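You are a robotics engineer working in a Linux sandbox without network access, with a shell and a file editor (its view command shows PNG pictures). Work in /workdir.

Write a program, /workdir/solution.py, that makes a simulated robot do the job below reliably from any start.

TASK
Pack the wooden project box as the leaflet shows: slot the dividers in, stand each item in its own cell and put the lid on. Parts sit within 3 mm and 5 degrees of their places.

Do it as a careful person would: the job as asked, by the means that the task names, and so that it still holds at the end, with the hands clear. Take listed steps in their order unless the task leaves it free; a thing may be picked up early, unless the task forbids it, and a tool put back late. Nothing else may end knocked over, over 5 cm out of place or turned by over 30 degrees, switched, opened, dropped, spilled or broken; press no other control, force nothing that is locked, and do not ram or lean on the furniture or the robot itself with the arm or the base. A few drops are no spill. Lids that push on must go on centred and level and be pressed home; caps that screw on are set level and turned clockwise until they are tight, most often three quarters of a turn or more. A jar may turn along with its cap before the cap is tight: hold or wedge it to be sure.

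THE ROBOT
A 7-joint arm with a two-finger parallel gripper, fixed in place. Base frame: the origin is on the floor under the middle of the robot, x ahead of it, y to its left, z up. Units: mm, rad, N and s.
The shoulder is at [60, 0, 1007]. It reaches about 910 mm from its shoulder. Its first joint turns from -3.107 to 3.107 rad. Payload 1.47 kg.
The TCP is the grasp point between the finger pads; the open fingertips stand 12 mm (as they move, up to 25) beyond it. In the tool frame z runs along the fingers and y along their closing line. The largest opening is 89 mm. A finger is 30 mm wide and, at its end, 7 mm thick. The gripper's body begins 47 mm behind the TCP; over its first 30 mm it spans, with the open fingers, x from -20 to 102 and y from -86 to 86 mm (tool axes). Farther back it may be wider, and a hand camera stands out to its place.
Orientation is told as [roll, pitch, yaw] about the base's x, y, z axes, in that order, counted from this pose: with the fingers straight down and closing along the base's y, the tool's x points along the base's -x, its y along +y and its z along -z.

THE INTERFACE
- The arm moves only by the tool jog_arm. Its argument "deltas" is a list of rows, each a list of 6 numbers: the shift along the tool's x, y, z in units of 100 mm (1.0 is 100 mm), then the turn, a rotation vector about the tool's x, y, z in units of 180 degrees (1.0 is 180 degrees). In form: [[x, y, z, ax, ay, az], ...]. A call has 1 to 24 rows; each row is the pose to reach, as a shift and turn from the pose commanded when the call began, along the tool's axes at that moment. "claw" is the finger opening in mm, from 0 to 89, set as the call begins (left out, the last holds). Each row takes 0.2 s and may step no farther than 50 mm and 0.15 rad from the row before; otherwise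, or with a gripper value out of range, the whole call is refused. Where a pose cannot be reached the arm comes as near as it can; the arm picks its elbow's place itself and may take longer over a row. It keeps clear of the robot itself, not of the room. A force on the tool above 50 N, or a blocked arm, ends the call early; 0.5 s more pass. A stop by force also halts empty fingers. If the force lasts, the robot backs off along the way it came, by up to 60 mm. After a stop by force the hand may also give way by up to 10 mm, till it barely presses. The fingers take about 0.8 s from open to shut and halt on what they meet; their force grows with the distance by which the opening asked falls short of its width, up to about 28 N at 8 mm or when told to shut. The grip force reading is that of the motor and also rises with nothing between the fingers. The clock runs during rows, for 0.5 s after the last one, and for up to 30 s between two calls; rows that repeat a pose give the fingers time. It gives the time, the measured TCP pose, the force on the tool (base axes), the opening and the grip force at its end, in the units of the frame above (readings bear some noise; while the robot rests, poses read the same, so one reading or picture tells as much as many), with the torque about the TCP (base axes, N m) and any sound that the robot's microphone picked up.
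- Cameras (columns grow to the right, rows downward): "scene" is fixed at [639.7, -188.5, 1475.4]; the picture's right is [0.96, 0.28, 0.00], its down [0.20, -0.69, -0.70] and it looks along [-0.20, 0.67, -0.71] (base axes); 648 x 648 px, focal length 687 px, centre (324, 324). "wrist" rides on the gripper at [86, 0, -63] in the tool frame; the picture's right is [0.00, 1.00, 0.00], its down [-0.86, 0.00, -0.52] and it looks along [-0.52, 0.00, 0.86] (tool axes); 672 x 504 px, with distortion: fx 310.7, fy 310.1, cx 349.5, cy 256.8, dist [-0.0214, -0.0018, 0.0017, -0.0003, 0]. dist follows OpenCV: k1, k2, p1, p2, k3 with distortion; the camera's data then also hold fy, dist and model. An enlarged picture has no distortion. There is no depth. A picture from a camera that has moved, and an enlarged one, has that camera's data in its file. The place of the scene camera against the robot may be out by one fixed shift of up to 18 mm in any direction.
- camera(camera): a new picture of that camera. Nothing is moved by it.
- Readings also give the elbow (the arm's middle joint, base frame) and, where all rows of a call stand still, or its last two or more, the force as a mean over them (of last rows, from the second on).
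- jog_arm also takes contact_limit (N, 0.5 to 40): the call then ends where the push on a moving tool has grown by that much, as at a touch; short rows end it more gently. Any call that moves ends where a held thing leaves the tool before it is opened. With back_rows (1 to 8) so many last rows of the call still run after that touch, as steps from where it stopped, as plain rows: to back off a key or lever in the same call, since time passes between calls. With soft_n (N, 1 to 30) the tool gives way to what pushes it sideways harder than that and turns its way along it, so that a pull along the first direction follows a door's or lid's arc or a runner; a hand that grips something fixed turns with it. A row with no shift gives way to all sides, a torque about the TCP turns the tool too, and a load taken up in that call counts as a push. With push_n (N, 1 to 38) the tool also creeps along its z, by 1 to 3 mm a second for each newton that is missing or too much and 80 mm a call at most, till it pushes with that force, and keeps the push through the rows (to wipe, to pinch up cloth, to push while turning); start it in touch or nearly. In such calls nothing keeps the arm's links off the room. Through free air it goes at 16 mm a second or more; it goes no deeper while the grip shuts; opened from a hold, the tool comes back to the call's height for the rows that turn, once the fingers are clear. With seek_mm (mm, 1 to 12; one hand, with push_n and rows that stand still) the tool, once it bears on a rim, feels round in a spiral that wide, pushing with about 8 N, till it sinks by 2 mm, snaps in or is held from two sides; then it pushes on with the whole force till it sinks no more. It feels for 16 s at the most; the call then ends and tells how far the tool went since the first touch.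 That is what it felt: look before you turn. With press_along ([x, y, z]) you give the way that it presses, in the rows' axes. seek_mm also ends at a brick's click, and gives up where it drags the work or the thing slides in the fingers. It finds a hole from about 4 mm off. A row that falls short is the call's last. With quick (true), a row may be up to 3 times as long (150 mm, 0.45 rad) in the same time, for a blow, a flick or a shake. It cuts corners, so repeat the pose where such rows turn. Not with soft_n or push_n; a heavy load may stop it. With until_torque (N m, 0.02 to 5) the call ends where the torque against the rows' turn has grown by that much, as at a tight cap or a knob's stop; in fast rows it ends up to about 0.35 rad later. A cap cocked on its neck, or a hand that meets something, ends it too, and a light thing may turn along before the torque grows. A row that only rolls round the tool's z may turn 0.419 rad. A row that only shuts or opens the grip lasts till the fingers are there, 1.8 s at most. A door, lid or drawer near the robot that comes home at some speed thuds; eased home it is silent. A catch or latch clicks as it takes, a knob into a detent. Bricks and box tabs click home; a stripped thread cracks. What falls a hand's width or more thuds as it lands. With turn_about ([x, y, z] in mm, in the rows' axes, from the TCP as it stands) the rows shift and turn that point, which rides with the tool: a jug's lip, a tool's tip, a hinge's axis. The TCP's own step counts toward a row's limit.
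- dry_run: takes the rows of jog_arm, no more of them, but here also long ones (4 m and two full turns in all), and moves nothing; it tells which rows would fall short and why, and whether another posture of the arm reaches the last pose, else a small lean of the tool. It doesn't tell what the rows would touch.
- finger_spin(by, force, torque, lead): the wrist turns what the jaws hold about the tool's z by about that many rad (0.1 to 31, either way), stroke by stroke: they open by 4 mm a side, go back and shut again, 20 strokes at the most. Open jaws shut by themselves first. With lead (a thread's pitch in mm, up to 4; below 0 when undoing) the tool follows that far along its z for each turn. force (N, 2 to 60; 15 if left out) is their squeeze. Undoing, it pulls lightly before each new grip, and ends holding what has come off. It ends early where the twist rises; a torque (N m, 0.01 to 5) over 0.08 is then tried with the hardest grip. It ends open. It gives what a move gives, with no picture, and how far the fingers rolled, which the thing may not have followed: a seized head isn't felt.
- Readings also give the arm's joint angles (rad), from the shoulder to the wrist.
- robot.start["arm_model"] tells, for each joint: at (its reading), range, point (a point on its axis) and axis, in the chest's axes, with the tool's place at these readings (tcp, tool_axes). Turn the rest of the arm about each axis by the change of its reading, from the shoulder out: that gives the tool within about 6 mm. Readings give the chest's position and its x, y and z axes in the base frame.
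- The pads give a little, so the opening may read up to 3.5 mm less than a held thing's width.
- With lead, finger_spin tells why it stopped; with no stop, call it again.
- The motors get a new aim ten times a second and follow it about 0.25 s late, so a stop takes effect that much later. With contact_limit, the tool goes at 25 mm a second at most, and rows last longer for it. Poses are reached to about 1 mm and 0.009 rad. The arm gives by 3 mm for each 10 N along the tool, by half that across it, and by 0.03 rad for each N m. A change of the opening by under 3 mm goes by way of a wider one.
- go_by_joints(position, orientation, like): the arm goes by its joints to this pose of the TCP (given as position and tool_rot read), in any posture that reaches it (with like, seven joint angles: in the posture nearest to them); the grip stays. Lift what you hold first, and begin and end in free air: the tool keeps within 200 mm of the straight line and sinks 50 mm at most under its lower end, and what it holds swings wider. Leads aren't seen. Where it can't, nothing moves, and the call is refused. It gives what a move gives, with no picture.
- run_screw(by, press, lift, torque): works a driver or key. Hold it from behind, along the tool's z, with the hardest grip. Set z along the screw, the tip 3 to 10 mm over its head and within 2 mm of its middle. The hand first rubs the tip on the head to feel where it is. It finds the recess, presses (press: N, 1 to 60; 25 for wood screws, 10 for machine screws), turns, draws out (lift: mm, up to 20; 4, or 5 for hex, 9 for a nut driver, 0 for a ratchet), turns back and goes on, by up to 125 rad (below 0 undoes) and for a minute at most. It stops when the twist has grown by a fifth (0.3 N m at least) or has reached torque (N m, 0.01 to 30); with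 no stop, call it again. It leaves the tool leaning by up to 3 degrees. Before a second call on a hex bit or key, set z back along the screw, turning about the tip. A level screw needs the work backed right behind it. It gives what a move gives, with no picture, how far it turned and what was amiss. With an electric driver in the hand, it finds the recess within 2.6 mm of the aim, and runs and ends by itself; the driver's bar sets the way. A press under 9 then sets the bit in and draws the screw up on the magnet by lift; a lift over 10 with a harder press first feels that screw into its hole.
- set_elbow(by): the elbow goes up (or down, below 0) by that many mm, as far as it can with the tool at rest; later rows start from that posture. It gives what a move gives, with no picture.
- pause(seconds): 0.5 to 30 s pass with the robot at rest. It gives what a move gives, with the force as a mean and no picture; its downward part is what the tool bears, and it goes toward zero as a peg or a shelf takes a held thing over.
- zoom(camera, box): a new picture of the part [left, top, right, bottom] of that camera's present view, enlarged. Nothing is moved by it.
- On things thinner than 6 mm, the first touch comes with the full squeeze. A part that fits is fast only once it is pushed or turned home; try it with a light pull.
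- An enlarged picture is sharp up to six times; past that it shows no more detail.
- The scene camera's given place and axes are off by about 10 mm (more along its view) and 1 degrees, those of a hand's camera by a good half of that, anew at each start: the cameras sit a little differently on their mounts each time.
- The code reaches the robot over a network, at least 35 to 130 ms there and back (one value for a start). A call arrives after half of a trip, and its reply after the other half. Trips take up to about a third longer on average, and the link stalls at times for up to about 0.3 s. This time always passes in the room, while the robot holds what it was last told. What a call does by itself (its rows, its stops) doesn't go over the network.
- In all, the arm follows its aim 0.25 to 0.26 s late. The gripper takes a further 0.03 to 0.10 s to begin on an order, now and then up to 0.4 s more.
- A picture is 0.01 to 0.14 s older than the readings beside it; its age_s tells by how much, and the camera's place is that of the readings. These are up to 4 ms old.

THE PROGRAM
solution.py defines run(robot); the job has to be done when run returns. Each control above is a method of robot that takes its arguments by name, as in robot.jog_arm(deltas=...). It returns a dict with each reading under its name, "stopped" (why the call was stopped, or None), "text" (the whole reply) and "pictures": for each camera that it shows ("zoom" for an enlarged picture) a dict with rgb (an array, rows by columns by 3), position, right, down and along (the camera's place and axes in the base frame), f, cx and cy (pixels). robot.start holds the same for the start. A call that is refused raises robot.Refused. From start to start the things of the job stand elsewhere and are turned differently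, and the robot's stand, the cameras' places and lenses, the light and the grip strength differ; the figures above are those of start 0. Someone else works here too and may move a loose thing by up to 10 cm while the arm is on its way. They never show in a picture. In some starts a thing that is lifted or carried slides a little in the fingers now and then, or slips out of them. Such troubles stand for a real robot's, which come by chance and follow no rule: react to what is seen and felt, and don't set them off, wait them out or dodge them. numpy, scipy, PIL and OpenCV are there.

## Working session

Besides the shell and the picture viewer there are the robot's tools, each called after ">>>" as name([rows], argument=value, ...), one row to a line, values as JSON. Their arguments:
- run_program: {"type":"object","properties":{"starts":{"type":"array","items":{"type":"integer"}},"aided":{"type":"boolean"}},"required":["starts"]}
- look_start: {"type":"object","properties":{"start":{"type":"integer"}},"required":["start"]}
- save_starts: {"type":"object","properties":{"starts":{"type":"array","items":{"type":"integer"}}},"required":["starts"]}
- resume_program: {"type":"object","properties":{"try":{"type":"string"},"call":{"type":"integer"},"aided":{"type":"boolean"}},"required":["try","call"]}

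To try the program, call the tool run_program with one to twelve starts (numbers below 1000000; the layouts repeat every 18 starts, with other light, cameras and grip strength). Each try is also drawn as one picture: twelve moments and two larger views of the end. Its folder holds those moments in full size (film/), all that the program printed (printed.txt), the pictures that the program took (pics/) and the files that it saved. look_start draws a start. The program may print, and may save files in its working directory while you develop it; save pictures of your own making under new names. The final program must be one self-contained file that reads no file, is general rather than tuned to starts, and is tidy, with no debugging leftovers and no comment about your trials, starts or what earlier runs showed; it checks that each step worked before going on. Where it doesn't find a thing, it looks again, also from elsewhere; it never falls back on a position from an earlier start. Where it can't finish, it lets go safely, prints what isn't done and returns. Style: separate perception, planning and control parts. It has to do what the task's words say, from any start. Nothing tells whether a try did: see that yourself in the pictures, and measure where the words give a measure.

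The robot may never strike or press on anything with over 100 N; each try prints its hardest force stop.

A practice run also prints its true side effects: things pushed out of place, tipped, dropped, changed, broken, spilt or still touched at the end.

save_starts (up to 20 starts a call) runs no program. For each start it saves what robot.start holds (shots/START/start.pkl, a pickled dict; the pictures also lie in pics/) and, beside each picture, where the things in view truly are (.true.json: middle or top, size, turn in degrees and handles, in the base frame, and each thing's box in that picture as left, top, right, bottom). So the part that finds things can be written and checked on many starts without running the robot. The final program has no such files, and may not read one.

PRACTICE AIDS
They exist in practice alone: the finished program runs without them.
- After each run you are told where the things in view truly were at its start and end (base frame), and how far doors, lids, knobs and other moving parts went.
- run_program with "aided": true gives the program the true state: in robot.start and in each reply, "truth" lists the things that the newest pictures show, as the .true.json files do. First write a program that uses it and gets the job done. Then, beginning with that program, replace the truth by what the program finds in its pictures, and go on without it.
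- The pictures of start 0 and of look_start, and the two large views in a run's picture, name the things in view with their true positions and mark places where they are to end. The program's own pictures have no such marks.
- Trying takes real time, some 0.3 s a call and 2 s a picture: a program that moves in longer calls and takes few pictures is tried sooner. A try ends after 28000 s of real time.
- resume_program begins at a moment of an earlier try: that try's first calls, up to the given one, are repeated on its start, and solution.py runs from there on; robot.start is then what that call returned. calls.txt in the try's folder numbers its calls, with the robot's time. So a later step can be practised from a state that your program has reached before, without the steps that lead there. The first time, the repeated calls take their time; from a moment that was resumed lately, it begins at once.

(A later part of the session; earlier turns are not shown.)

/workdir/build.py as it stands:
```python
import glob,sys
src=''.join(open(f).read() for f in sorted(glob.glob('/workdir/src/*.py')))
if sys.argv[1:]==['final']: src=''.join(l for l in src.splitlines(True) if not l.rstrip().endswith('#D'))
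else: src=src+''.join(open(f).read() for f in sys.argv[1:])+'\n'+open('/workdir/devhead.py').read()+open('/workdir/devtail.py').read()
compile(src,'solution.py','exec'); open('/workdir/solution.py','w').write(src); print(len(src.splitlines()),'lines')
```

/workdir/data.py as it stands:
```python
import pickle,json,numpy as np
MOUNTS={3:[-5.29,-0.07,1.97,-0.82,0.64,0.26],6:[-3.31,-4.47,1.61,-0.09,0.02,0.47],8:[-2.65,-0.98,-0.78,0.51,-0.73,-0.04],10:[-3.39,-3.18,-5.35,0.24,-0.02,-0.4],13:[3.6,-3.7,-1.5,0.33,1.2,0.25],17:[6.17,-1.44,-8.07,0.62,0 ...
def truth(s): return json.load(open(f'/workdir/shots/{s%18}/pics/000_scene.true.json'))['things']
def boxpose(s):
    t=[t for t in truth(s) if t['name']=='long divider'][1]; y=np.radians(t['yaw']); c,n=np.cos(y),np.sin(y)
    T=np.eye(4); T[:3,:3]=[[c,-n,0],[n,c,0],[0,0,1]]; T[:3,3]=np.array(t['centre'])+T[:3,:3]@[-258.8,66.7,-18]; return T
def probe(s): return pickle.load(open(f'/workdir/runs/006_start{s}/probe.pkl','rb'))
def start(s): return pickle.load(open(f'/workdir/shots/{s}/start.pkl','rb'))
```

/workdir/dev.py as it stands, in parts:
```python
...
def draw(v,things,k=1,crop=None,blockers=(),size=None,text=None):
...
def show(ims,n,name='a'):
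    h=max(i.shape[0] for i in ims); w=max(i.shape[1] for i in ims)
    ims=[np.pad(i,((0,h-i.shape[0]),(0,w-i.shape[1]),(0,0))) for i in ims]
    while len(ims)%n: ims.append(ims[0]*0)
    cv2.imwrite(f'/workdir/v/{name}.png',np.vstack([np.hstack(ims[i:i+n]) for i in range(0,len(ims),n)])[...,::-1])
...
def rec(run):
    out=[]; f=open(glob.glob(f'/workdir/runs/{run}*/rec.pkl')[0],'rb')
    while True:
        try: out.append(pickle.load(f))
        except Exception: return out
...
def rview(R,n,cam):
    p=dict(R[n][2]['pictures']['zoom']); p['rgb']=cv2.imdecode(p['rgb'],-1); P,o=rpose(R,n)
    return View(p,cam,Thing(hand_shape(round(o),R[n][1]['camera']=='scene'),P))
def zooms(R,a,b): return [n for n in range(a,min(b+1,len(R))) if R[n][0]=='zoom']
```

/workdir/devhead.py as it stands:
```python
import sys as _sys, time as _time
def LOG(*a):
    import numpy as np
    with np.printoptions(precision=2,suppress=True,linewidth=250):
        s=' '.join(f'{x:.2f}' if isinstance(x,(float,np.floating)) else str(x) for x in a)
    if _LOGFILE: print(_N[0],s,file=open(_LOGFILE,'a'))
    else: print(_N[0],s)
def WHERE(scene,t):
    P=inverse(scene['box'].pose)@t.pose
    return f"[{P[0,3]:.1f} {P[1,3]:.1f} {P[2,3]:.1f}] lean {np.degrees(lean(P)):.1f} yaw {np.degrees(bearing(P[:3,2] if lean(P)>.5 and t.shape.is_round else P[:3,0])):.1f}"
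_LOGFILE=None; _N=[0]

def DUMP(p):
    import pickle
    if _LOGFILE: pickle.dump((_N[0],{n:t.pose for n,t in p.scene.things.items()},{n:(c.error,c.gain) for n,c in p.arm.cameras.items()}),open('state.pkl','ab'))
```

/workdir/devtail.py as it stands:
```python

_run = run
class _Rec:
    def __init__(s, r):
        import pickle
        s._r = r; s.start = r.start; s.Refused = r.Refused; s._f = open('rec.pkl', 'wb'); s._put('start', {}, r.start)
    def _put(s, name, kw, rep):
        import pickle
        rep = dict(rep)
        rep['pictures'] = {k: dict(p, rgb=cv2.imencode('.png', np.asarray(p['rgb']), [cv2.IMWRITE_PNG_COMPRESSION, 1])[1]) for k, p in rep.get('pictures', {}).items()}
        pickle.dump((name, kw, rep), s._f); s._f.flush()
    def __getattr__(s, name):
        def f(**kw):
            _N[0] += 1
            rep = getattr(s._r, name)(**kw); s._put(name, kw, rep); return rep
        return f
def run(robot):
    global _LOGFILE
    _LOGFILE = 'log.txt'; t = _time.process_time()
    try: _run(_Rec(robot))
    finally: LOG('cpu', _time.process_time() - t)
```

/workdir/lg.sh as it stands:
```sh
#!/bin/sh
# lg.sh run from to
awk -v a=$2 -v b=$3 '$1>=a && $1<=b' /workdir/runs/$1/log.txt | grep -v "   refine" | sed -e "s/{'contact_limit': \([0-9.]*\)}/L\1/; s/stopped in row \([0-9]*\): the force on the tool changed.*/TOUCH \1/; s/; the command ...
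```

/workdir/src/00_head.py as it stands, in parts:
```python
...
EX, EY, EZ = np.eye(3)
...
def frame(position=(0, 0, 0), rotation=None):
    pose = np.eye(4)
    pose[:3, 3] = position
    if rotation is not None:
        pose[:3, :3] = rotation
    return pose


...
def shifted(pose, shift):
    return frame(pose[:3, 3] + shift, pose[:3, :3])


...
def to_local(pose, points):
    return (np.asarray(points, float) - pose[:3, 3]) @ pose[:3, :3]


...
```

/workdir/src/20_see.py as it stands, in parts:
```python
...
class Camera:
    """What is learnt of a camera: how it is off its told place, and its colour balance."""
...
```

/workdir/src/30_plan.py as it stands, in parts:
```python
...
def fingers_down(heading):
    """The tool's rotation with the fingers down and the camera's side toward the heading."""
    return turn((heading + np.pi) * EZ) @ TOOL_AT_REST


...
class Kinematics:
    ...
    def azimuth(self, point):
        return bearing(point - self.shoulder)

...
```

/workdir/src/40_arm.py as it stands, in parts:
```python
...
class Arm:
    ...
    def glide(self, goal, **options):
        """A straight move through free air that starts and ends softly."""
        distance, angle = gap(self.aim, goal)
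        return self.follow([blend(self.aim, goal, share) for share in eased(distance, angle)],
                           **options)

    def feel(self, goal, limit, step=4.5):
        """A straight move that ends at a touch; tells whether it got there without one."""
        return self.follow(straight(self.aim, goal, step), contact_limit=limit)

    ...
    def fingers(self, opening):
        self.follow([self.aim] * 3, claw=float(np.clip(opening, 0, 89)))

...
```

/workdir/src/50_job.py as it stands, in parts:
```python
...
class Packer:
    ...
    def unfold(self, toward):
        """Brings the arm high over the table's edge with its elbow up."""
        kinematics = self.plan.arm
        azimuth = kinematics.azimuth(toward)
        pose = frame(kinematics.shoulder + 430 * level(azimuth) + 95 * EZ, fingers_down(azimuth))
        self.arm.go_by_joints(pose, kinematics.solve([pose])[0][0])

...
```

```bash
cd /workdir && ./lg.sh 008_start35 960 971 | cut -c1-150; echo; ./lg.sh 008_start20 788 799| cut -c1-150; echo;  ./lg.sh 008_start21 396 419 | grep -v "w 8[89]" | cut -c1-150; cat > k.py <<'EOF'
from dev import *
ims=[]
cam=Camera(5,.01)
for s,ns in ((24,(974,978)),(21,(116,1158,402,418))):
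    R=rec(f'008_start{s}')
    for n in ns:
        n=zooms(R,n,n+5)[0]; ims.append(draw(rview(R,n,cam),[],.6,text=f'{s} {n}'))
    del R
show(ims,3)
EOF
python3 k.py
```

```text
960 jog 1737.90 5 [500. 453.8 905.9] err [0. -0.2 -0.3] [-1. -2. 0.] F [-0.2 0.2 -0.5] [-0.01, -0.01, 0.04] w 22.70 27.80 
961 jog 1738.70 1 [499.9 454. 906.] err [-0.1 0. -0.2] [-1. -2. 0.] F [-0.41 -0.02 -0.48] [0.0, 0.02, -0.01] w 22.70 27.80 
962 hold black bottle 0.49 moved 1.01 [-0.8 -0.04 0.37] [-0. -0.92 0.01]
963 jog 1742.70 18 L5 [500.3 454.5 845.] err [0.3 0.5 0.1] [2. -5. 0.] F [-0.4 -0.2 0.6] [0.03, 0.02, 0.03] w 22.70 28.40 TOUCH 17
963 stand [0.31 0.51 23.8]
964 jog 1744.30 5 [500. 454.9 906.1] err [0. 0.9 -0.1] [-3. 0. 0.] F [0. 0.1 0.] [-0.01, 0.0, 0.0] w 22.70 27.80 
965 jog 1749.20 21 [127.7 456.1 901.7] err [0.2 -0.2 0.5] [-4. 6. 0.] F [-0.5 0.2 -0.3] [-0.02, 0.04, 0.0] w 22.70 27.50 
966 hold black bottle 0.56 moved 0.96 [-0.71 -0.06 -0.32] [0.09 -1.24 0.]
967 jog 1753.40 18 L5 [128.1 456.5 821.2] err [0.6 0.2 0.] [-1. -2. 1.] F [0.7 -0.6 -0.7] [0.03, -0.01, -0.01] w 22.70 28.10 
968 jog 1755.30 9 L2.5 [127.6 456.6 816.2] err [0.1 0.3 0.1] [-1. -2. 0.] F [-0.3 -0.3 -0.4] [0.02, 0.03, 0.0] w 22.70 27.90 TOUCH 6
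968 stand [0.08 0.33 0.]
969 jog 1756.80 3 [127.6 456.6 816.1] err [0.1 0.3 -0.] [-1. -2. 0.] F [-0.01 0.22 -0.05] [0.06, 0.02, -0.02] w 41.50 0.10 
970 jog 1758.60 6 [127.6 457. 901.2] err [0.1 0.7 0.1] [-1. -2. 0.] F [-0.2 -0.3 -0.2] [-0.01, 0.04, -0.01] w 41.50 0.00 heard: thud 
970 TROUBLE black bottle it met something on the way down
971 jog 1761.40 11 [91.5 420.5 868.8] err [0.1 -0.3 0.] [-6. 2. 2.] F [0.1 -0.4 0.9] [0.0, 0.02, -0.01] w 88.90 0.00 

788 hold green spool 0.48 moved 3.98 [3.65 -0.11 -0.53] [0.04 3.7 -0.04]
788 SLID green spool
789 jog 1413.00 4 [57.5 440.9 889.1] err [-1. -1.4 1.7] [-1. 13. 5.] F [-0.4 -0.8 0.5] [0.01, -0.01, 0.04] w 34.70 27.50 
790 jog 1417.20 18 L5 [57.1 440.7 810.] err [-1.4 -1.6 2.6] [-1. 13. 5.] F [0.7 0. -0.3] [0.0, -0.04, 0.01] w 34.70 27.50 
791 jog 1419.10 9 L2.5 [56.8 440.5 803.8] err [0. 0. 0.] [0. 0. 0.] F [-0.2 0.2 0.9] [0.02, 0.02, 0.01] w 34.70 27.70 TOUCH 7
791 stand [-1.68 -1.78 1.38]
792 jog 1420.10 2 [57.4 442.2 803.6] err [-0.4 0.6 -0.2] [0. 0. 0.] F [-0.1 0.8 0.1] [0.0, 0.0, 0.0] w 34.70 27.30 
793 jog 1421.10 2 [58.9 441.3 803.6] err [0.4 -0.3 -0.2] [0. 0. 0.] F [-1.1 1. -0.1] [0.04, 0.0, 0.0] w 34.70 28.00 
794 jog 1422.00 2 [58.9 441.3 803.6] err [0.7 -0.9 -0.2] [0. 0. 0.] F [-0.5 -0.4 -0.1] [0.02, 0.01, 0.0] w 34.70 27.70 
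795 jog 1423.00 2 [58.1 442.4 803.7] err [0.1 -0.4 -0.1] [0. 0. 0.] F [0.5 0.9 0.3] [0.03, -0.05, -0.01] w 34.70 27.40 
796 jog 1424.40 3 [58.1 442.4 803.7] err [0.1 -0.4 -0.1] [0. 0. 0.] F [-0.17 -0.02 0.04] [0.03, 0.0, -0.04] w 51.40 0.00 
797 jog 1426.20 6 [58.4 441.9 888.9] err [-0.6 -0.9 0.1] [-3. -5. -1.] F [-0.8 -0.1 -0.2] [0.01, 0.02, -0.01] w 51.40 0.00 heard: thud 
797 TROUBLE green spool it met something on the way down
798 jog 1429.20 12 [28.6 400.6 866.4] err [0.3 0.1 -0.4] [-7. -5. -1.] F [-0.7 0.3 0.1] [0.0, 0.0, -0.02] w 88.30 0.10 

396 jog 722.70 11 [600.9 -55.6 874.6] err [0.5 0.2 0.3] [6. 4. 2.] F [0.4 -1.7 1.2] [-0.01, 0.01, 0.02] w 21.20 0.00 
397 confirm short divider 3 1 0.85 [259.5 -189.7 0.0] lean 0.0 yaw 0.0
398 jog 724.40 5 [600.5 -56. 822.7] err [0.1 -0.2 -1.6] [6. 4. 2.] F [-0.5 0. 0.1] [-0.01, -0.04, 0.0] w 21.20 0.00 
399 jog 726.60 8 L5 [600. -55.4 788.8] err [-0.4 0.4 -0.5] [5. 5. 2.] F [-0.7 -0.4 -1.] [-0.03, 0.03, 0.04] w 21.20 0.10 
400 jog 728.20 3 [599.9 -55.5 789.] err [-0.5 0.3 -0.3] [6. 4. 2.] F [0.23 0.14 0.] [0.0, -0.02, 0.0] w 2.40 17.90 
400 grip short divider 3 2.40 3.00
402 hold short divider 3 0.76 moved 0.60 [-0.34 -0.12 0.11] [-0.04 0.09 -0.22]
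403 jog 730.50 6 [600.6 -55.9 875.] err [0.2 -0.1 0.7] [1. 6. 2.] F [-0.5 -0.6 -0.1] [0.01, -0.01, 0.02] w 0.00 15.50 stopped in row 6: the held thing
404 TROUBLE short divider 3 it slipped out of the fingers
405 jog 731.90 3 [600.6 -56.3 889.9] err [0.2 -0.5 0.4] [1. 6. 2.] F [0.9 0.2 0.6] [0.02, -0.01, -0.02] w 0.00 15.40 
409 confirm short divider 3 2 0.80 [259.3 -189.8 0.0] lean 0.0 yaw 0.1
409 elbow before [0.4 -0.5 -0.57 2.52 -0.7 0.54 1.31]
410 elbow after [0.28 -0.47 -0.46 2.53 -0.6 0.5 1.24] [1.02 -1.13 0.07]
410 move short divider 3 w 3.00 tilt 0.00 0.00 cost 0.70 to [52.0 0.0 5.0] lean 0.0 yaw 90.0
411 jog 742.00 11 [600. -55.1 874.1] err [-0.5 0.4 -0.2] [-0. 3. 4.] F [-0.2 0. -1.3] [0.0, 0.02, 0.01] w 21.20 0.00 
412 confirm short divider 3 1 0.84 [259.2 -189.6 0.0] lean 0.0 yaw 0.1
413 jog 743.70 5 [600.3 -55.3 823.7] err [-0.2 0.2 -0.6] [1. 4. 4.] F [0.1 -0.1 0.1] [0.02, 0.0, -0.02] w 21.20 0.10 
414 jog 745.90 8 L5 [600.8 -56.1 788.7] err [0.3 -0.6 -0.6] [1. 4. 4.] F [0.7 0.1 -0.1] [-0.03, -0.01, -0.01] w 21.20 0.10 
415 jog 747.50 3 [600.8 -56.1 788.8] err [0.3 -0.6 -0.5] [-0. 3. 4.] F [0.17 0.12 0.02] [-0.02, -0.01, -0.02] w 2.80 18.00 
415 grip short divider 3 2.80 3.00
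417 hold short divider 3 0.74 moved 0.42 [-0.16 -0.11 0.07] [-0.03 0. -0.19]
418 jog 749.60 6 [600.5 -55.8 874.2] err [-0. -0.3 -0.1] [1. 1. 4.] F [0.1 -0.4 -0.5] [-0.02, 0.03, -0.03] w 2.80 18.20 
419 jog 753.30 24 [594. 127.4 898.9] err [1.2 -0. -0.4] [4. 7. 4.] F [-0.9 1.2 0.5] [-0.16, -0.08, 0.02] w 0.00 16.80 stopped in row 16: the held thin
```

View /workdir/v/a.png

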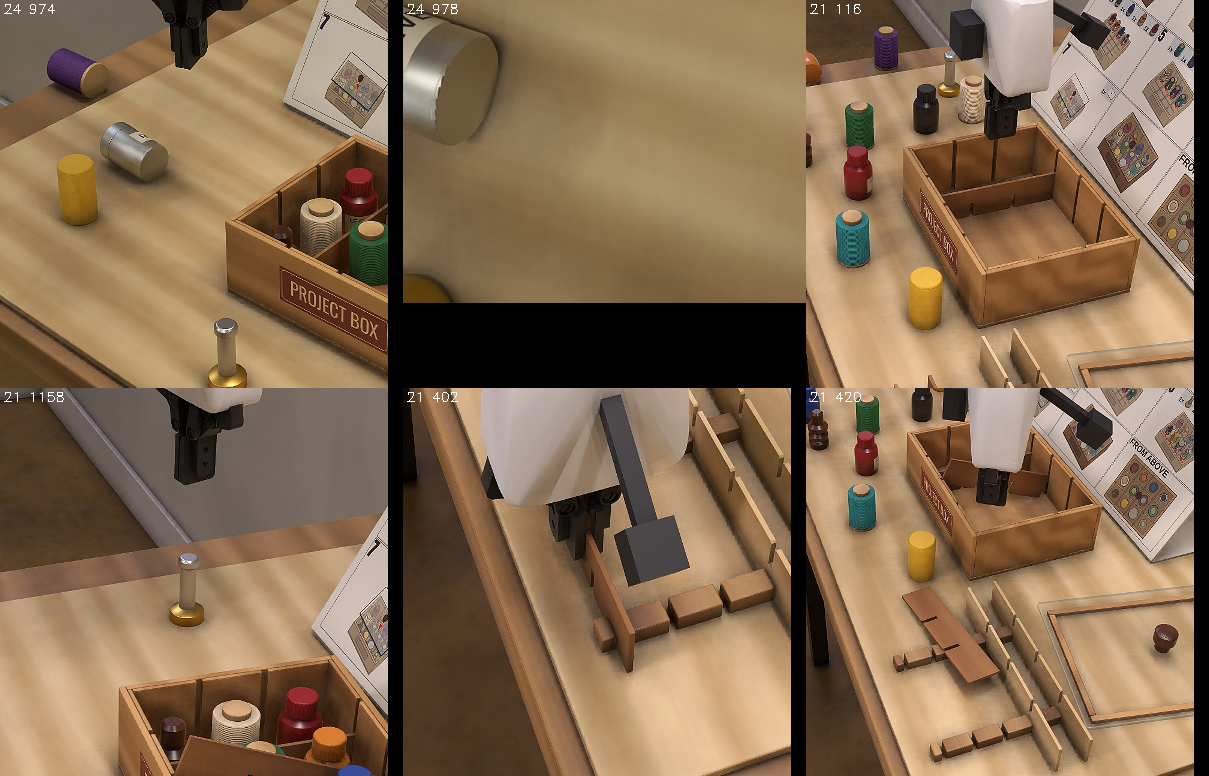

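```bash
cd /workdir && cat > k2.py <<'EOF'
import re,sys
for s in (19,20,21,22,24,35):
    L=[l for l in open(f'runs/008_start{s}/log.txt') if '   jog' not in l and '   refine' not in l]
    out=[];slid=False
    for i,l in enumerate(L):
        w=l.split()
        if w[1]=='grip': name=w[2]+w[3][0]; slid=False
        if w[1]=='SLID': slid=True
        if w[1]=='stand':
            z=float(re.findall(r'-?\d+\.?\d*(?:e[-+]\d+)?',l)[-1])
            if abs(z)<12 and not slid: out.append(f'{name}@{w[0]}:{z:.1f}' if abs(z)>.9 else f'{z:.1f}')
        if w[1]=='pressed':
            z=-float(re.findall(r'-?\d+\.?\d*(?:e[-+]\d+)?',l.split(']')[0])[-1]); out.append(f'D@{w[0]}:{z:.1f}')
    print(s,' '.join(out))
EOF
python3 k2.py; grep -h "reach" runs/008_start20/log.txt | cut -c1-330 | head -4; grep -h " box \[" runs/008_*/log.txt; for s in 19 20 21 22 24 35; do grep " find " runs/008_start$s/log.txt | head -13 | awk '{for(i=3;i<=NF;i++) if ($i ~ /^0\./ || $i=="0") {printf "%s ", $i; break}}'; echo; done
```

```text
19 D@103:-0.3 D@135:0.0 D@175:0.1 -0.0 -0.0 -0.3 blackb@558:10.7 0.2 -0.3 -0.1 0.1 0.0 0.0 -0.0 -0.3 0.0 -0.4 beeswaxs@889:10.0 0.3 -0.0 0.4 -0.0 0.5 0.4 0.2 D@1131:-1.4 D@1515:-1.3
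20 D@102:-0.3 0.0 -0.0 -0.1 0.2 0.1 0.1 0.2 -0.2 -0.2 -0.4 0.0 -0.0 -0.2 -0.1 D@938:0.1 D@1001:0.2 D@1064:-0.3 D@1127:-0.1 D@1191:-0.1 D@1255:-0.2
21 D@100:-0.2 D@152:-0.0 D@387:-8.6 0.4 0.5 -0.1 -0.1 0.1 0.1 0.3 greens@670:1.7 0.0 -0.0 -0.0 -0.1 purples@799:4.3 0.3 -0.0 beeswaxs@897:2.3 0.0 -0.2 beeswaxs@978:1.2 0.1 rivett@1026:10.7 -0.0 -0.0 D@1311:-4.5 D@1377:-8.6 D@1384:-0.2 D@1451:1.7 D@1516:-0.1 D@1582:-9.0 D@1589:-0.1 D@1655:-0.5
22 D@100:0.2 D@123:-0.1 D@163:-0.3 -0.1 0.0 0.2 -0.2 0.2 0.4 0.1 -0.1 0.1 -0.1 -0.3 0.1 0.2 -0.0 0.2 0.2 0.3 -0.2 0.0 0.2 -0.3 D@1201:-1.4 D@1264:-0.3 D@1328:-1.7 D@1392:-1.6 D@1456:-1.0 D@1519:-0.4
24 D@97:-0.1 D@129:0.0 redb@415:2.0 orangeb@432:2.6 -0.1 0.1 0.1 0.1 0.1 0.1 -0.1 -0.1 0.2 -0.0 0.1 0.3 0.0 0.0 0.3 0.6 D@1163:0.1 D@1227:-0.8 D@1293:0.1 D@1356:-0.6 D@1420:-0.4 D@1484:0.0
35 D@101:-0.2 D@125:0.2 D@161:-0.4 D@185:-0.1 D@270:3.6 D@345:-2.7 D@423:3.9 D@534:-2.2 D@603:5.2 0.4 -0.0 0.2 0.1 -0.2 0.1 0.1 -0.1 -0.1 -0.1 0.1 -0.1 -0.2 0.0 -0.1 -0.0 -0.2 -0.3 0.1 0.0 0.2 D@1295:-0.1 D@1359:-0.7 D@1409:2.5
25 box [625.02 195.4  749.38] -89.97 0.83 [-2.9  -1.09  8.    0.97 -0.26  0.13] 5 6
25 box [410.62 403.28 748.89] -45.02 0.84 [ 3.    3.49  1.09  0.07 -0.01  0.67] 5 6
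25 box [551.37 262.04 749.53] -44.99 0.83 [-0.52 -6.6  -9.26 -0.08 -0.9   0.09] 5 6
25 box [410.62 331.82 748.92] -45.03 0.84 [ 0.11  1.34 -6.41  1.21  0.43  1.1 ] 5 6
25 box [480.51 474.05 748.89] -45.02 0.81 [ 0.05 -2.19 -2.75  0.12  0.56 -0.15] 5 6
25 box [409.49 473.9  749.18] -45.00 0.88 [-2.88 -1.    8.57 -0.08 -0.32 -0.04] 5 6
0.64 0.51 0.62 0.61 0.66 0.73 0.69 0.63 0.57 0.74 0.69 0.53 0.58 
0.62 0.58 0.67 0.62 0.65 0.74 0.71 0.69 0.56 0.72 0.72 0.58 0.64 
0.68 0.65 0.67 0.66 0.63 0.75 0.71 0.67 0.56 0.71 0.67 0.55 0.56 
0.63 0.66 0.58 0.66 0.58 0.76 0.74 0.70 0.57 0.73 0.55 0.56 0.65 
0.61 0.52 0.62 0.67 0.61 0.75 0.66 0.72 0.61 0.73 0.66 0.57 0.66 
0.65 0.64 0.61 0.53 0.62 0.68 0.60 0.67 0.59 0.68 0.65 0.50 0.60 
```

```bash
cd /workdir && grep -n "move orange" runs/008_start21/log.txt | head -3; grep "move beeswax" runs/008_start35/log.txt; ./lg.sh 008_start21 470 530 | grep -v "jog.*w 8[89]" | cut -c1-150 | grep -A32 "confirm orange" | head -50
```

```text
561:469 move orange bottle w 32.20 tilt 40.00 50.00 cost 3.41 to [-327.1 -20.5 0.0] lean 0.0 yaw 55.0
588:490 move orange bottle w 23.20 tilt 0.00 0.00 cost 0.22 to [-26.0 50.0 5.0] lean 0.0 yaw 90.0
614:510 move orange bottle w 23.20 tilt 0.00 0.00 cost 0.22 to [-26.0 50.0 5.0] lean 0.0 yaw 90.0
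1170 move beeswax stick w 32.00 tilt 40.00 50.00 cost 3.42 to [-303.0 -128.5 0.0] lean 0.0 yaw -155.0
1191 move beeswax stick w 32.00 tilt 0.00 0.00 cost 0.72 to [-26.0 -50.0 5.0] lean 0.0 yaw 90.0
472 confirm orange bottle 1 0.67 [-420.5 -114.5 7.1] lean 90.0 yaw 178.8
473 jog 844.30 5 [149.2 504.3 807.] err [0. 0.8 -0.7] [-4. 4. 1.] F [-1.3 -0.3 0.5] [0.03, 0.0, -0.02] w 49.90 0.00 
474 jog 846.50 8 L5 [148.7 504. 772.6] err [-0.5 0.5 -0.1] [-4. 4. 1.] F [0. 1. -0.6] [0.0, -0.01, 0.0] w 49.90 0.20 
475 jog 848.10 3 [148.7 504. 772.6] err [-0.5 0.5 -0.1] [-4. 4. 1.] F [-0.2 -0.04 -0.09] [0.0, -0.04, 0.0] w 31.10 20.90 
475 grip orange bottle 31.10 32.20
476 hold orange bottle 0.55 moved 2.23 [0.07 0.05 -0.29] [-0.01 -2.25 -0.15]
477 jog 856.60 6 [149.2 502.5 857.4] err [0. -1. -0.3] [-3. 5. 1.] F [-0.3 -1. -0.8] [0.0, -0.01, -0.01] w 31.10 20.60 
478 jog 862.00 24 [288.7 475.8 871.] err [-0.3 -0.4 -0.6] [-3. 3. 4.] F [-0.1 -0.4 0.] [-0.03, 0.02, 0.0] w 31.10 20.20 
479 jog 863.00 2 [289.4 476.3 871.2] err [-0.4 0.2 -0.5] [-5. 1. 4.] F [0.3 0.7 -0.3] [0.02, 0.0, 0.0] w 31.10 20.20 
480 hold orange bottle 0.66 moved 1.06 [-0.5 0.07 0.64] [-0.02 -0.02 -0.73]
481 jog 867.40 18 L5 [289.3 474.7 790.9] err [-0.5 -1.4 -0.8] [-5. 1. 1.] F [0.3 0.7 -0.4] [0.02, -0.01, -0.01] w 31.10 20.40 
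482 jog 869.40 9 L2.5 [289.5 475.6 787.2] err [-0.3 -0.5 0.] [-5. 1. 2.] F [-0.5 -0.5 0.5] [-0.01, -0.01, 0.04] w 31.10 21.50 TOUCH 7
482 stand [-0.29 -0.46 0.5]
483 jog 870.80 3 [289.5 475.6 787.2] err [-0.3 -0.5 0.] [-5. 1. 2.] F [0.1 0.07 0.11] [-0.03, -0.01, -0.03] w 42.10 0.00 
484 jog 872.60 6 [288.2 475.5 871.4] err [-1.6 -0.6 -0.8] [-5. 1. 4.] F [-0.3 -0.2 0.4] [0.01, 0.02, -0.03] w 42.10 0.00 
485 confirm orange bottle 1 0.67 [-326.9 -20.3 0.0] lean 0.0 yaw 54.8
489 confirm orange bottle 2 0.76 [-327.3 -20.3 0.0] lean 0.0 yaw 54.8
489 elbow before [0.65 0.13 0.47 2.26 -0.35 0.51 1.36]
490 elbow after [0.65 0.13 0.47 2.26 -0.35 0.51 1.36] [-1.09 0.43 -0.22]
490 move orange bottle w 23.20 tilt 0.00 0.00 cost 0.22 to [-26.0 50.0 5.0] lean 0.0 yaw 90.0
491 jog 883.60 15 [305.8 479.9 901.2] err [0.2 0.8 -0.3] [-5. 3. 4.] F [-0.1 -0.2 -0.2] [0.03, 0.02, 0.0] w 41.10 0.20 
492 confirm orange bottle 1 0.71 [-327.5 -20.1 0.0] lean 0.0 yaw 54.8
493 jog 885.40 5 [305. 478.8 851.1] err [-0.5 -0.5 -0.4] [-5. 3. 2.] F [-0.1 0.9 0.6] [0.03, -0.02, 0.05] w 41.10 0.10 
494 jog 887.60 8 L5 [305.6 479. 815.8] err [0.1 -0.3 -0.7] [-5. 3. 2.] F [-0.1 -0.6 -0.5] [-0.02, 0.02, 0.01] w 41.10 0.10 
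495 jog 889.20 3 [305.6 479. 816.] err [0.1 -0.3 -0.5] [-5. 3. 2.] F [-0.04 0.14 0.37] [0.07, -0.01, -0.02] w 22.40 20.60 
495 grip orange bottle 22.40 23.20
496 hold orange bottle 0.35 moved 0.62 [0.29 -0.5 -0.2] [0.08 -0.09 -0.01]
497 jog 891.20 6 [305.5 479.5 901.6] err [-0. 0.2 0.1] [-5. 3. 2.] F [-0.5 -0.5 -1.5] [0.02, -0.03, 0.01] w 22.40 20.90 
498 jog 895.90 20 [567.9 315.5 906.6] err [-0.2 -0.1 0.6] [-2. 2. 1.] F [0.7 0.1 -0.8] [0.02, 0.02, -0.02] w 22.40 21.30 
499 hold orange bottle 0.50 moved 1.35 [-0.82 0.25 0.5] [-0.02 0.38 -0.]
500 jog 900.20 18 L5 [567.5 315.6 826.2] err [-0.6 0. 0.2] [-2. 2. 1.] F [0.6 0.3 0.] [0.02, -0.01, 0.01] w 22.40 21.10 
501 jog 902.00 9 L2.5 [566.5 315.5 820.9] err [-1.6 -0.1 -0.] [-1. 4. 1.] F [-0.7 0.6 0.2] [-0.02, -0.07, 0.03] w 22.40 21.10 TOUCH 6
501 stand [-1.65 -0.09 -0.1]
502 jog 903.00 2 [568.8 315.2 821.3] err [-0.3 -0.4 0.4] [-1. 4. 1.] F [0.3 -0.1 0.1] [-0.01, -0.02, 0.02] w 22.40 21.10 
503 jog 904.40 3 [568.7 315.2 821.2] err [-0.4 -0.4 0.3] [-1. 4. -1.] F [-0.15 0.21 -0.19] [0.0, 0.02, 0.01] w 32.90 0.10 
504 jog 906.20 6 [568. 316.8 906.6] err [-1.1 1.2 0.7] [-1. 1. 1.] F [-0.7 -0.4 0.6] [0.02, -0.02, 0.0] w 32.90 0.10 
505 confirm orange bottle 1 0.64 [-20.9 46.8 5.0] lean 0.0 yaw 39.9
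509 confirm orange bottle 2 0.68 [-21.1 46.3 5.0] lean 0.0 yaw 39.9
509 elbow before [-0.56 0.39 1.01 2.25 0.7 0.25 -0.89]
510 elbow after [-0.46 0.34 0.9 2.24 0.83 0.29 -0.98] [0.24 0.39 0.75]
510 move orange bottle w 23.20 tilt 0.00 0.00 cost 0.22 to [-26.0 50.0 5.0] lean 0.0 yaw 90.0
511 jog 918.30 11 [568.4 309.6 906.4] err [-0.8 -0.1 -0.1] [-1. 2. -2.] F [-0.6 -0.6 0.3] [-0.02, 0.01, 0.0] w 35.30 0.10 
512 confirm orange bottle 1 0.58 [-20.7 46.4 5.0] lean 0.0 yaw 39.9
513 jog 920.20 5 [569.7 309.2 856.2] err [0.1 -0.2 -0.3] [-2. 3. -2.] F [-0.6 -0.8 -0.4] [-0.02, 0.03, 0.02] w 35.30 0.00 
514 jog 922.30 8 L5 [569.7 310.5 834.] err [0.1 1.1 -0.1] [-2. 3. -2.] F [-0.9 0.9 1.2] [-0.04, 0.01, -0.02] w 35.30 0.00 TOUCH 8
514 TROUBLE orange bottle the fingers met something
515 jog 924.00 5 [568.8 309.4 888.9] err [-0.8 -0. -0.6] [-1. 2. -2.] F [0.3 0.3 0.] [-0.05, -0.01, -0.02] w 35.30 0.10 
519 confirm orange bottle 2 0.65 [-20.9 46.3 5.0] lean 0.0 yaw 39.9
519 elbow before [-0.56 0.37 1.04 2.31 0.49 0.15 -0.51]
520 elbow after [-0.44 0.32 0.92 2.28 0.7 0.19 -0.67] [-0.12 -0.25 -0.69]
```

```bash
cd /workdir && cat > k2.py <<'EOF'
import re,sys,numpy as np
vec=lambda l:[np.array(m.split(),float) for m in re.findall(r'\[([^\]]*)\]',l)]
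for s in (19,21,22,24,35):
    L=[l for l in open(f'runs/008_start{s}/log.txt') if '   jog' not in l and '   refine' not in l]
    out=[];st=None
    for i,l in enumerate(L):
        w=l.split()
        if w[1]=='move': tgt=vec(l)[0]; H=[]; st=None; slid=False; ns=0
        if w[1]=='confirm' and st is None and '[' in l: org=vec(l)[0]
        if w[1]=='hold': H.append(vec(l))
        if w[1]=='SLID': slid=True
        if w[1]=='stand': st=vec(l)[0]; ns+=1
        if w[1]=='confirm' and st is not None and '[' in l:
            e=vec(l)[0]-(tgt if ns<3 else org)
            if not slid and (np.hypot(*e[:2])>1.7 or abs(st[2])>1): print(s,w[0],w[2],'back' if ns>2 else '',e[:2].round(1),'z',st[2],'hold',H[-1][0][::2],H[-1][1][1])
            elif not slid: out.append(round(float(np.hypot(*e[:2])),1))
            st=None
    print(s,out)
EOF
python3 k2.py; grep -B2 "stopped on its way" runs/008_start20/log.txt | cut -c1-330 | head -8; grep " hold short" runs/008_start2[14]/log.txt | cut -d: -f2 | cut -c1-100
```

```text
19 493 blue  [-5.1  0. ] z -0.3 hold [-1.38 -0.58] -2.01
19 563 black  [ 9.1 11.1] z 10.7 hold [-0.55 -0.41] -1.13
19 893 beeswax  [-1.  -0.3] z 10.0 hold [-0.01  0.12] 0.21
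19 1022 rivet back [-1.9  0.2] z 0.5 hold [-0.39  0.5 ] -0.37
19 [1.3, 1.0, 0.3, 0.8, 0.6, 1.1, 0.3, 0.4, 0.3, 0.3, 0.5, 0.8, 1.1, 0.4, 1.1, 0.6, 1.3, 0.7]
21 505 orange  [ 5.1 -3.2] z -0.1 hold [-0.82  0.5 ] 0.38
21 570 blue  [-5.5 -1. ] z 0.1 hold [-0.75 -0.2 ] -1.09
21 674 green  [-0.1 -0.4] z 1.7 hold [0.53 0.61] 0.83
21 804 purple  [-3.8 -1.6] z 4.3 hold [ 1.55 -0.24] 1.38
21 904 beeswax back [-0.1  0.5] z 2.3 hold [0.51 1.86] 0.23
21 985 beeswax back [0.8 0.6] z 1.2 hold [0.27 1.  ] 0.2
21 1030 rivet  [-2.9 -2. ] z 10.7 hold [-1.3  -0.11] -1.96
21 1162 leather  [-398.8  101.4] z 68.2 hold [0.31 0.63] -1.03
21 1219 leather back [-0.1 -2.5] z -0.0 hold [-1.34 -1.04] -1.59
21 [0.4, 0.3, 0.3, 1.6, 0.4, 1.4, 1.3, 1.6, 1.2, 0.8, 0.8, 0.5, 0.0, 1.0, 0.7]
22 333 orange  [-4.4  0.8] z 0.0 hold [0.66 0.1 ] -0.19
22 352 orange  [-1.7  0.3] z 0.2 hold [-0.37  0.09] -0.51
22 387 blue  [ 6.9 -0.1] z -0.2 hold [-0.85 -0.7 ] -1.82
22 449 black  [ 3.1 -0.3] z 0.2 hold [-0.54 -0.11] -1.33
22 [0.8, 0.9, 1.4, 0.1, 0.3, 1.3, 0.4, 0.2, 0.5, 0.2, 0.6, 1.3, 0.6, 1.2, 1.5, 0.6, 0.4]
24 420 red  [-1.1  0.5] z 2.0 hold [0.42 0.51] -1.55
24 436 orange  [-0.3  1.1] z 2.61 hold [0.96 1.1 ] -0.28
24 451 blue  [-5.4  2.2] z -0.1 hold [-0.97 -0.13] -0.9
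24 512 blue  [-5.5 -0.9] z 0.1 hold [-1.96 -0.02] -1.87
24 [0.6, 1.2, 0.4, 0.3, 0.6, 0.9, 0.2, 0.1, 0.4, 0.8, 0.2, 0.4, 1.1, 1.2]
35 637 red back [ 8.6 -2.6] z 0.4 hold [-0.49  0.32] -0.84
35 664 red back [-9.4 -0.4] z -0.0 hold [-1.05  0.11] -0.87
35 691 red back [ 9.5 -1.3] z 0.2 hold [-1.28 -0.46] -1.49
35 718 red back [ 9.3 -2.5] z 0.1 hold [-1.06  0.21] -0.51
35 745 red back [-0.9 -1.5] z -0.2 hold [-1.56  0.14] -0.97
35 786 orange  [-6.  -0.3] z 0.1 hold [-0.44 -0.2 ] -0.27
35 870 black back [14.   6.4] z -0.1 hold [-0.84 -0.57] -2.13
35 896 black back [7.4 2.9] z 0.1 hold [-1.08 -0.94] -1.45
35 922 black back [-8.6 -7.5] z -0.1 hold [-0.37 -0.88] -1.61
35 948 black back [-12.7 -11.5] z -0.2 hold [-0.88 -0.59] -1.36
35 974 black back [  1.2 -15.2] z 0.0 hold [-0.71 -0.32] -1.24
35 [1.3, 0.2, 0.9, 1.1, 1.0, 1.2, 1.2, 0.9, 1.2, 1.0]
812    jog 1457.10 12 {} [  83.3  487.8 1040.7] err [-1.4  0.3  0.2] [-4. -2. -0.] F [0.6 0.2 0.6] [-0.02, -0.03, -0.01] w 88.30 0.10 q [-2.4  2.1  1.5  1.9]   
814    jog 1459.00 9 {} [ 177.6  579.9 1040.3] err [ 0.2 -0.3 -0.2] [-6. -2. -2.] F [ 0.5 -0.1 -0.1] [0.0, -0.03, 0.02] w 88.30 0.10 q [-2.3  1.8  1.7  1.7]   
814 FAILED green spool the arm was stopped on its way
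--
822    jog 1471.10 6 {} [ 22.  520.7 886.1] err [ 1.1 -2.2 -1.5] [-2. -4. -3.] F [ 0.1  0.5 -0.2] [0.03, 0.04, -0.02] w 34.90 27.50 q [-1.9  1.8  1.5  1.9]   
823    jog 1474.30 23 {} [143.5 480.7 912.5] err [-0.2 -0.3 -0.1] [-3. -7.  2.] F [ 0.   0.  -0.6] [0.04, 0.01, 0.0] w 34.90 28.10 q [-2.1  1.9  1.6  2.1]   
823 TROUBLE purple spool the arm was stopped on its way
--
90 hold short divider 1 0.76 moved 0.69 [-0.25 -0.16  0.08] [-0.05  0.09 -0.3 ]
94 hold short divider 1 0.68 moved 2.19 [ 0.14 -0.03  1.65] [-0.01 -0.36 -0.16]
114 hold short divider 1 0.58 moved 9.95 [-9.46 -0.11 -1.52] [-0.03  0.38 -0.45]
140 hold short divider 2 0.75 moved 0.47 [ 0.01 -0.16  0.09] [-0.05 -0.12 -0.14]
144 hold short divider 2 0.70 moved 1.53 [0.09 0.09 1.52] [ 0.03  0.   -0.01]
166 hold short divider 2 0.45 moved 2.72 [ 2.59 -0.18  0.14] [-0.06  0.1  -0.45]
170 hold short divider 2 0.69 moved 4.73 [-1.29  0.04  4.42] [ 0.01 -0.09  0.18]
193 hold short divider 2 0.68 moved 11.63 [-3.    0.09 10.67] [ 0.03 -0.41  0.03]
217 hold short divider 2 0.67 moved 4.01 [-1.45  0.13  3.11] [ 0.04 -0.44  0.29]
240 hold short divider 2 0.68 moved 11.56 [-3.04  0.09 10.66] [ 0.03 -0.36  0.1 ]
304 hold short divider 3 0.76 moved 0.80 [-0.34 -0.18  0.2 ] [-0.06 -0.08 -0.34]
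308 hold short divider 3 0.73 moved 1.85 [ 0.05 -0.03  1.54] [-0.01 -0.21 -0.17]
331 hold short divider 3 0.69 moved 13.62 [ 4.62 -0.01 12.19] [-0.   -0.39 -0.09]
354 hold short divider 3 0.77 moved 7.33 [4.57 0.22 4.68] [ 0.07 -0.52  0.36]
377 hold short divider 3 0.76 moved 6.32 [ 3.52 -0.05  4.52] [-0.02 -0.39 -0.24]
402 hold short divider 3 0.76 moved 0.60 [-0.34 -0.12  0.11] [-0.04  0.09 -0.22]
417 hold short divider 3 0.74 moved 0.42 [-0.16 -0.11  0.07] [-0.03  0.   -0.19]
89 hold short divider 1 0.75 moved 1.46 [-0.67 -0.03 -1.15] [-0.01 -0.11  0.01]
93 hold short divider 1 0.70 moved 1.99 [ 0.25 -0.03  1.58] [-0.01 -0.27 -0.06]
121 hold short divider 2 0.76 moved 0.39 [-0.24 -0.12  0.11] [-0.04 -0.02 -0.11]
125 hold short divider 2 0.68 moved 0.44 [0.18 0.1  0.09] [ 0.03 -0.1   0.12]
143 hold short divider 2 0.65 moved 5.16 [-4.75  0.02  1.73] [ 0.01 -0.22 -0.02]
147 hold short divider 2 0.67 moved 3.54 [ 2.85 -0.09 -1.67] [-0.03  0.31 -0.05]
170 hold short divider 2 0.69 moved 4.51 [ 4.1   0.04 -1.52] [0.01 0.24 0.18]
193 hold short divider 2 0.71 moved 8.01 [ 7.48 -0.09 -1.07] [-0.02 -0.52 -0.13]
216 hold short divider 2 0.70 moved 7.78 [ 7.45 -0.12  0.34] [-0.03 -0.42 -0.19]
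279 hold short divider 3 0.76 moved 0.52 [-0.43  0.1   0.15] [ 0.03 -0.03  0.09]
283 hold short divider 3 0.74 moved 4.27 [ 3.32 -0.16  1.68] [-0.05 -0.44 -0.11]
306 hold short divider 3 0.73 moved 1.57 [ 0.26 -0.16  0.35] [-0.05 -0.7  -0.24]
329 hold short divider 3 0.73 moved 3.60 [ 2.92 -0.11  0.51] [-0.03 -0.63 -0.14]
352 hold short divider 3 0.76 moved 3.70 [ 3.02 -0.19  0.46] [-0.06 -0.63 -0.22]
```

```bash
cd /workdir && ./lg.sh 008_start35 632 637 | cut -c1-150; ./lg.sh 008_start19 488 493 | cut -c1-150;./lg.sh 008_start22 328 333 | cut -c1-150; grep -h "grip.*bottle" runs/008_start35/log.txt runs/008_start22/log.txt | awk '{printf "%s:%s ",$1,$5}'; cat > k.py <<'EOF'
from dev import *
ims=[]
cam=Camera(5,.01)
for s,ns in ((35,(616,631,637,864,870)),(22,(326,333,346))):
    R=rec(f'008_start{s}')
    for n in ns:
        n=zooms(R,n,n+5)[0]; ims.append(draw(rview(R,n,cam),[],.5,text=f'{s} {n}'))
    del R
show(ims,4)
EOF
python3 k.py
```

```text
632 jog 1120.30 3 [393.1 303.9 816.2] err [0.1 -1.1 -0.1] [-3. 3. 7.] F [-0.09 -0.07 -0.27] [0.02, 0.04, 0.0] w 41.80 0.00 
633 jog 1122.00 6 [394. 305.4 901.2] err [1. 0.4 -0.1] [-3. 3. 7.] F [0. 0.4 -0.8] [0.01, -0.01, -0.03] w 41.80 0.00 
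633 TROUBLE red bottle it met something on the way down
634 jog 1124.80 11 [343.2 298.5 868.2] err [1.6 -1.1 -0.3] [-1. 6. 7.] F [-0.1 0.1 -0.1] [0.02, 0.03, 0.03] w 88.70 0.10 
636 jog 1127.90 12 [383.1 254.9 869.9] err [0.9 -0.8 0.2] [-2. 3. 5.] F [-0.7 0.2 0.1] [-0.04, -0.01, 0.02] w 88.70 0.20 
637 confirm red bottle 2 0.76 [117.7 -132.8 0.0] lean 0.0 yaw 44.9
637 elbow before [1.7 -0.53 -1.35 2.79 -0.68 0.1 0.45]
488 jog 862.70 18 L5 [676.8 169.5 826.1] err [1.7 0.1 0.1] [-0. -1. -2.] F [0.5 0.4 -1.] [-0.01, -0.02, -0.01] w 22.80 28.40 
489 jog 864.50 9 L2.5 [676. 169.7 820.7] err [0.9 0.3 -0.1] [0. -1. -0.] F [-0.1 0.1 0.2] [0.01, -0.02, 0.0] w 22.80 28.00 TOUCH 6
489 stand [0.88 0.27 -0.3]
490 jog 865.50 2 [675.3 168.9 821.] err [0.7 -0.4 0.2] [0. -1. -0.] F [-0.5 0.7 -0.4] [0.04, -0.03, -0.01] w 22.80 27.80 
491 jog 866.80 3 [675.3 169. 821.] err [0.7 -0.3 0.2] [0. -1. -0.] F [-0.06 0.05 -0.21] [0.0, 0.01, 0.02] w 33.60 0.00 
492 jog 868.60 6 [676.2 169.2 905.7] err [1.6 -0.1 -0.1] [0. -1. -0.] F [-1. -0.6 -0.5] [0.0, 0.03, -0.01] w 33.60 0.00 
493 confirm blue bottle 1 0.61 [20.9 50.0 5.0] lean 0.0 yaw 70.4
328 jog 588.50 18 L5 [430.1 386.8 826.2] err [1. -0.2 -0.1] [4. -4. -4.] F [0.1 0.8 0.] [-0.03, -0.02, -0.01] w 22.90 27.90 
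329 jog 590.40 9 L2.5 [430.4 387.5 821.3] err [1.3 0.5 0.1] [4. -4. -4.] F [-0.7 0.4 -0.1] [0.0, 0.0, -0.02] w 22.90 27.90 TOUCH 7
329 stand [1.35 0.52 0.]
330 jog 591.30 2 [429.4 386.9 821.2] err [1.2 0.2 -0.] [4. -4. -4.] F [-0.1 -0.1 -0.3] [-0.03, -0.01, 0.01] w 22.90 27.90 
331 jog 592.70 3 [429.4 386.9 821.1] err [1.2 0.2 -0.1] [3. -3. -4.] F [-0.04 -0.31 -0.05] [0.0, 0.02, 0.0] w 33.50 0.00 
332 jog 594.50 6 [429.7 386.4 906.6] err [1.5 -0.3 0.4] [4. -4. -4.] F [0.6 -0.3 0.5] [-0.04, -0.02, -0.02] w 33.50 0.10 
333 confirm orange bottle 1 0.64 [-30.4 50.8 5.0] lean 0.0 yaw 9.9
615:22.90 643:22.80 670:22.80 697:22.90 724:22.90 751:23.20 777:22.80 796:22.90 820:22.50 835:22.80 850:22.50 876:22.90 902:23.00 928:22.70 954:22.70 308:22.70 323:22.90 342:23.00 357:0.10 377:23.00 435:23.00 459:22.80 481:22.90 501:22.40 
```

View /workdir/v/a.png

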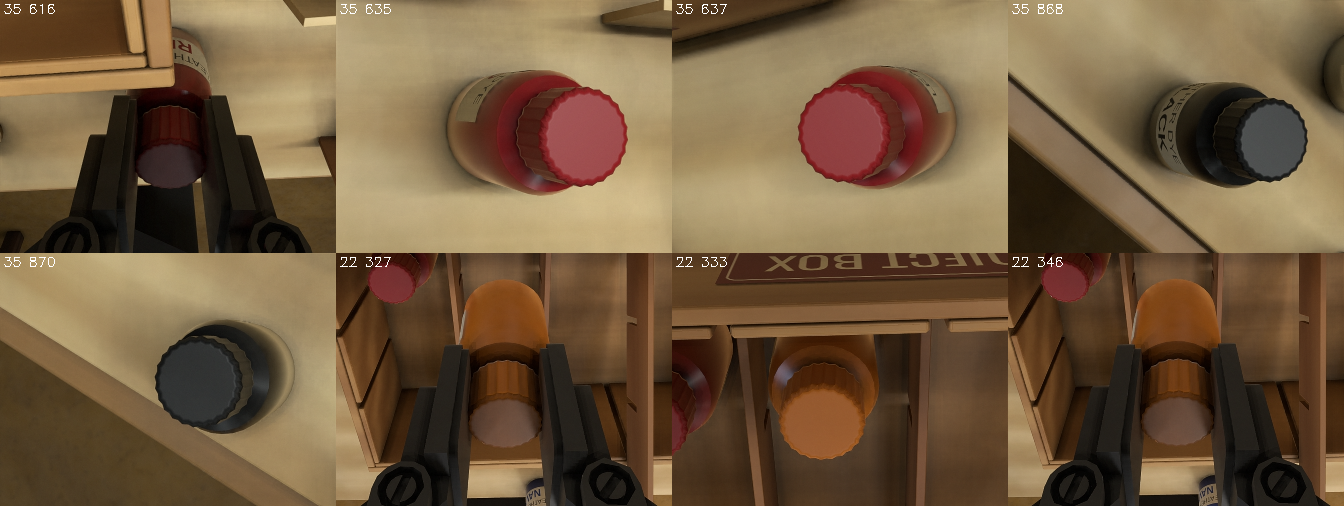

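```bash
cd /workdir && cat > x1.py <<'EOF'

def run(robot):
    p = Packer(robot); arm = p.arm
    def bottle_at(near):
        r = robot.zoom(camera="wrist", box=[100, 60, 580, 420])
        T = [t for t in r["truth"] if "bottle" in t["name"]] if isinstance(r["truth"], list) else [t for t in r["truth"]["things"] if "bottle" in t["name"]]
        t = min(T, key=lambda t: np.linalg.norm(np.array(t["centre"])[:2] - near[:2]))
        return np.array(t["centre"], float), t
    T = robot.start["truth"]; T = T if isinstance(T, list) else T["things"]
    B = [np.array(t["centre"], float) for t in T if "bottle" in t["name"] and t["centre"][2] > 775]
    room = lambda b: sorted(np.linalg.norm(np.array(t["centre"])[:2] - b[:2]) for t in T if "centre" in t)[1]
    c = min(B, key=lambda b: abs(np.linalg.norm(b[:2]) - 570) + 1000 * (room(b) < 75) + 1000 * (b[1] < 400))
    p.unfold(c); h = p.plan.arm.azimuth(c)
    for k in range(12):
        v = k % 6; depth = (17, 12, 15, 17, 17, 19)[v]
        tool = frame([c[0], c[1], 749 + 59 - depth + 25], fingers_down(h + 0.1 * k - 0.6))
        arm.glide(shifted(tool, 85 * EZ), claw=41.0); arm.glide(shifted(tool, 20 * EZ)); ok = arm.feel(tool, 5)
        arm.fingers(19 if v == 3 else 0); w = arm.opening
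        arm.glide(shifted(tool, 85 * EZ)); arm.glide(shifted(tool, 8 * EZ)); arm.feel(shifted(tool, -6 * EZ), 2.5, 1.3)
        z = (arm.pose - tool)[2, 3]
        if v == 4: arm.fingers(22.5)
        arm.fingers(41)
        a, ta = bottle_at(c); P = arm.pose
        arm.glide(shifted(tool, 85 * EZ))
        c, tc = bottle_at(c)
        print(v, w, round(z, 1), to_local(P, a)[:2].round(), ta["tilt"], to_local(P, c)[:2].round(), end=" | ")
        if tc["tilt"] > 10: break
EOF
python3 build.py x1.py
```

```text
1734 lines
```

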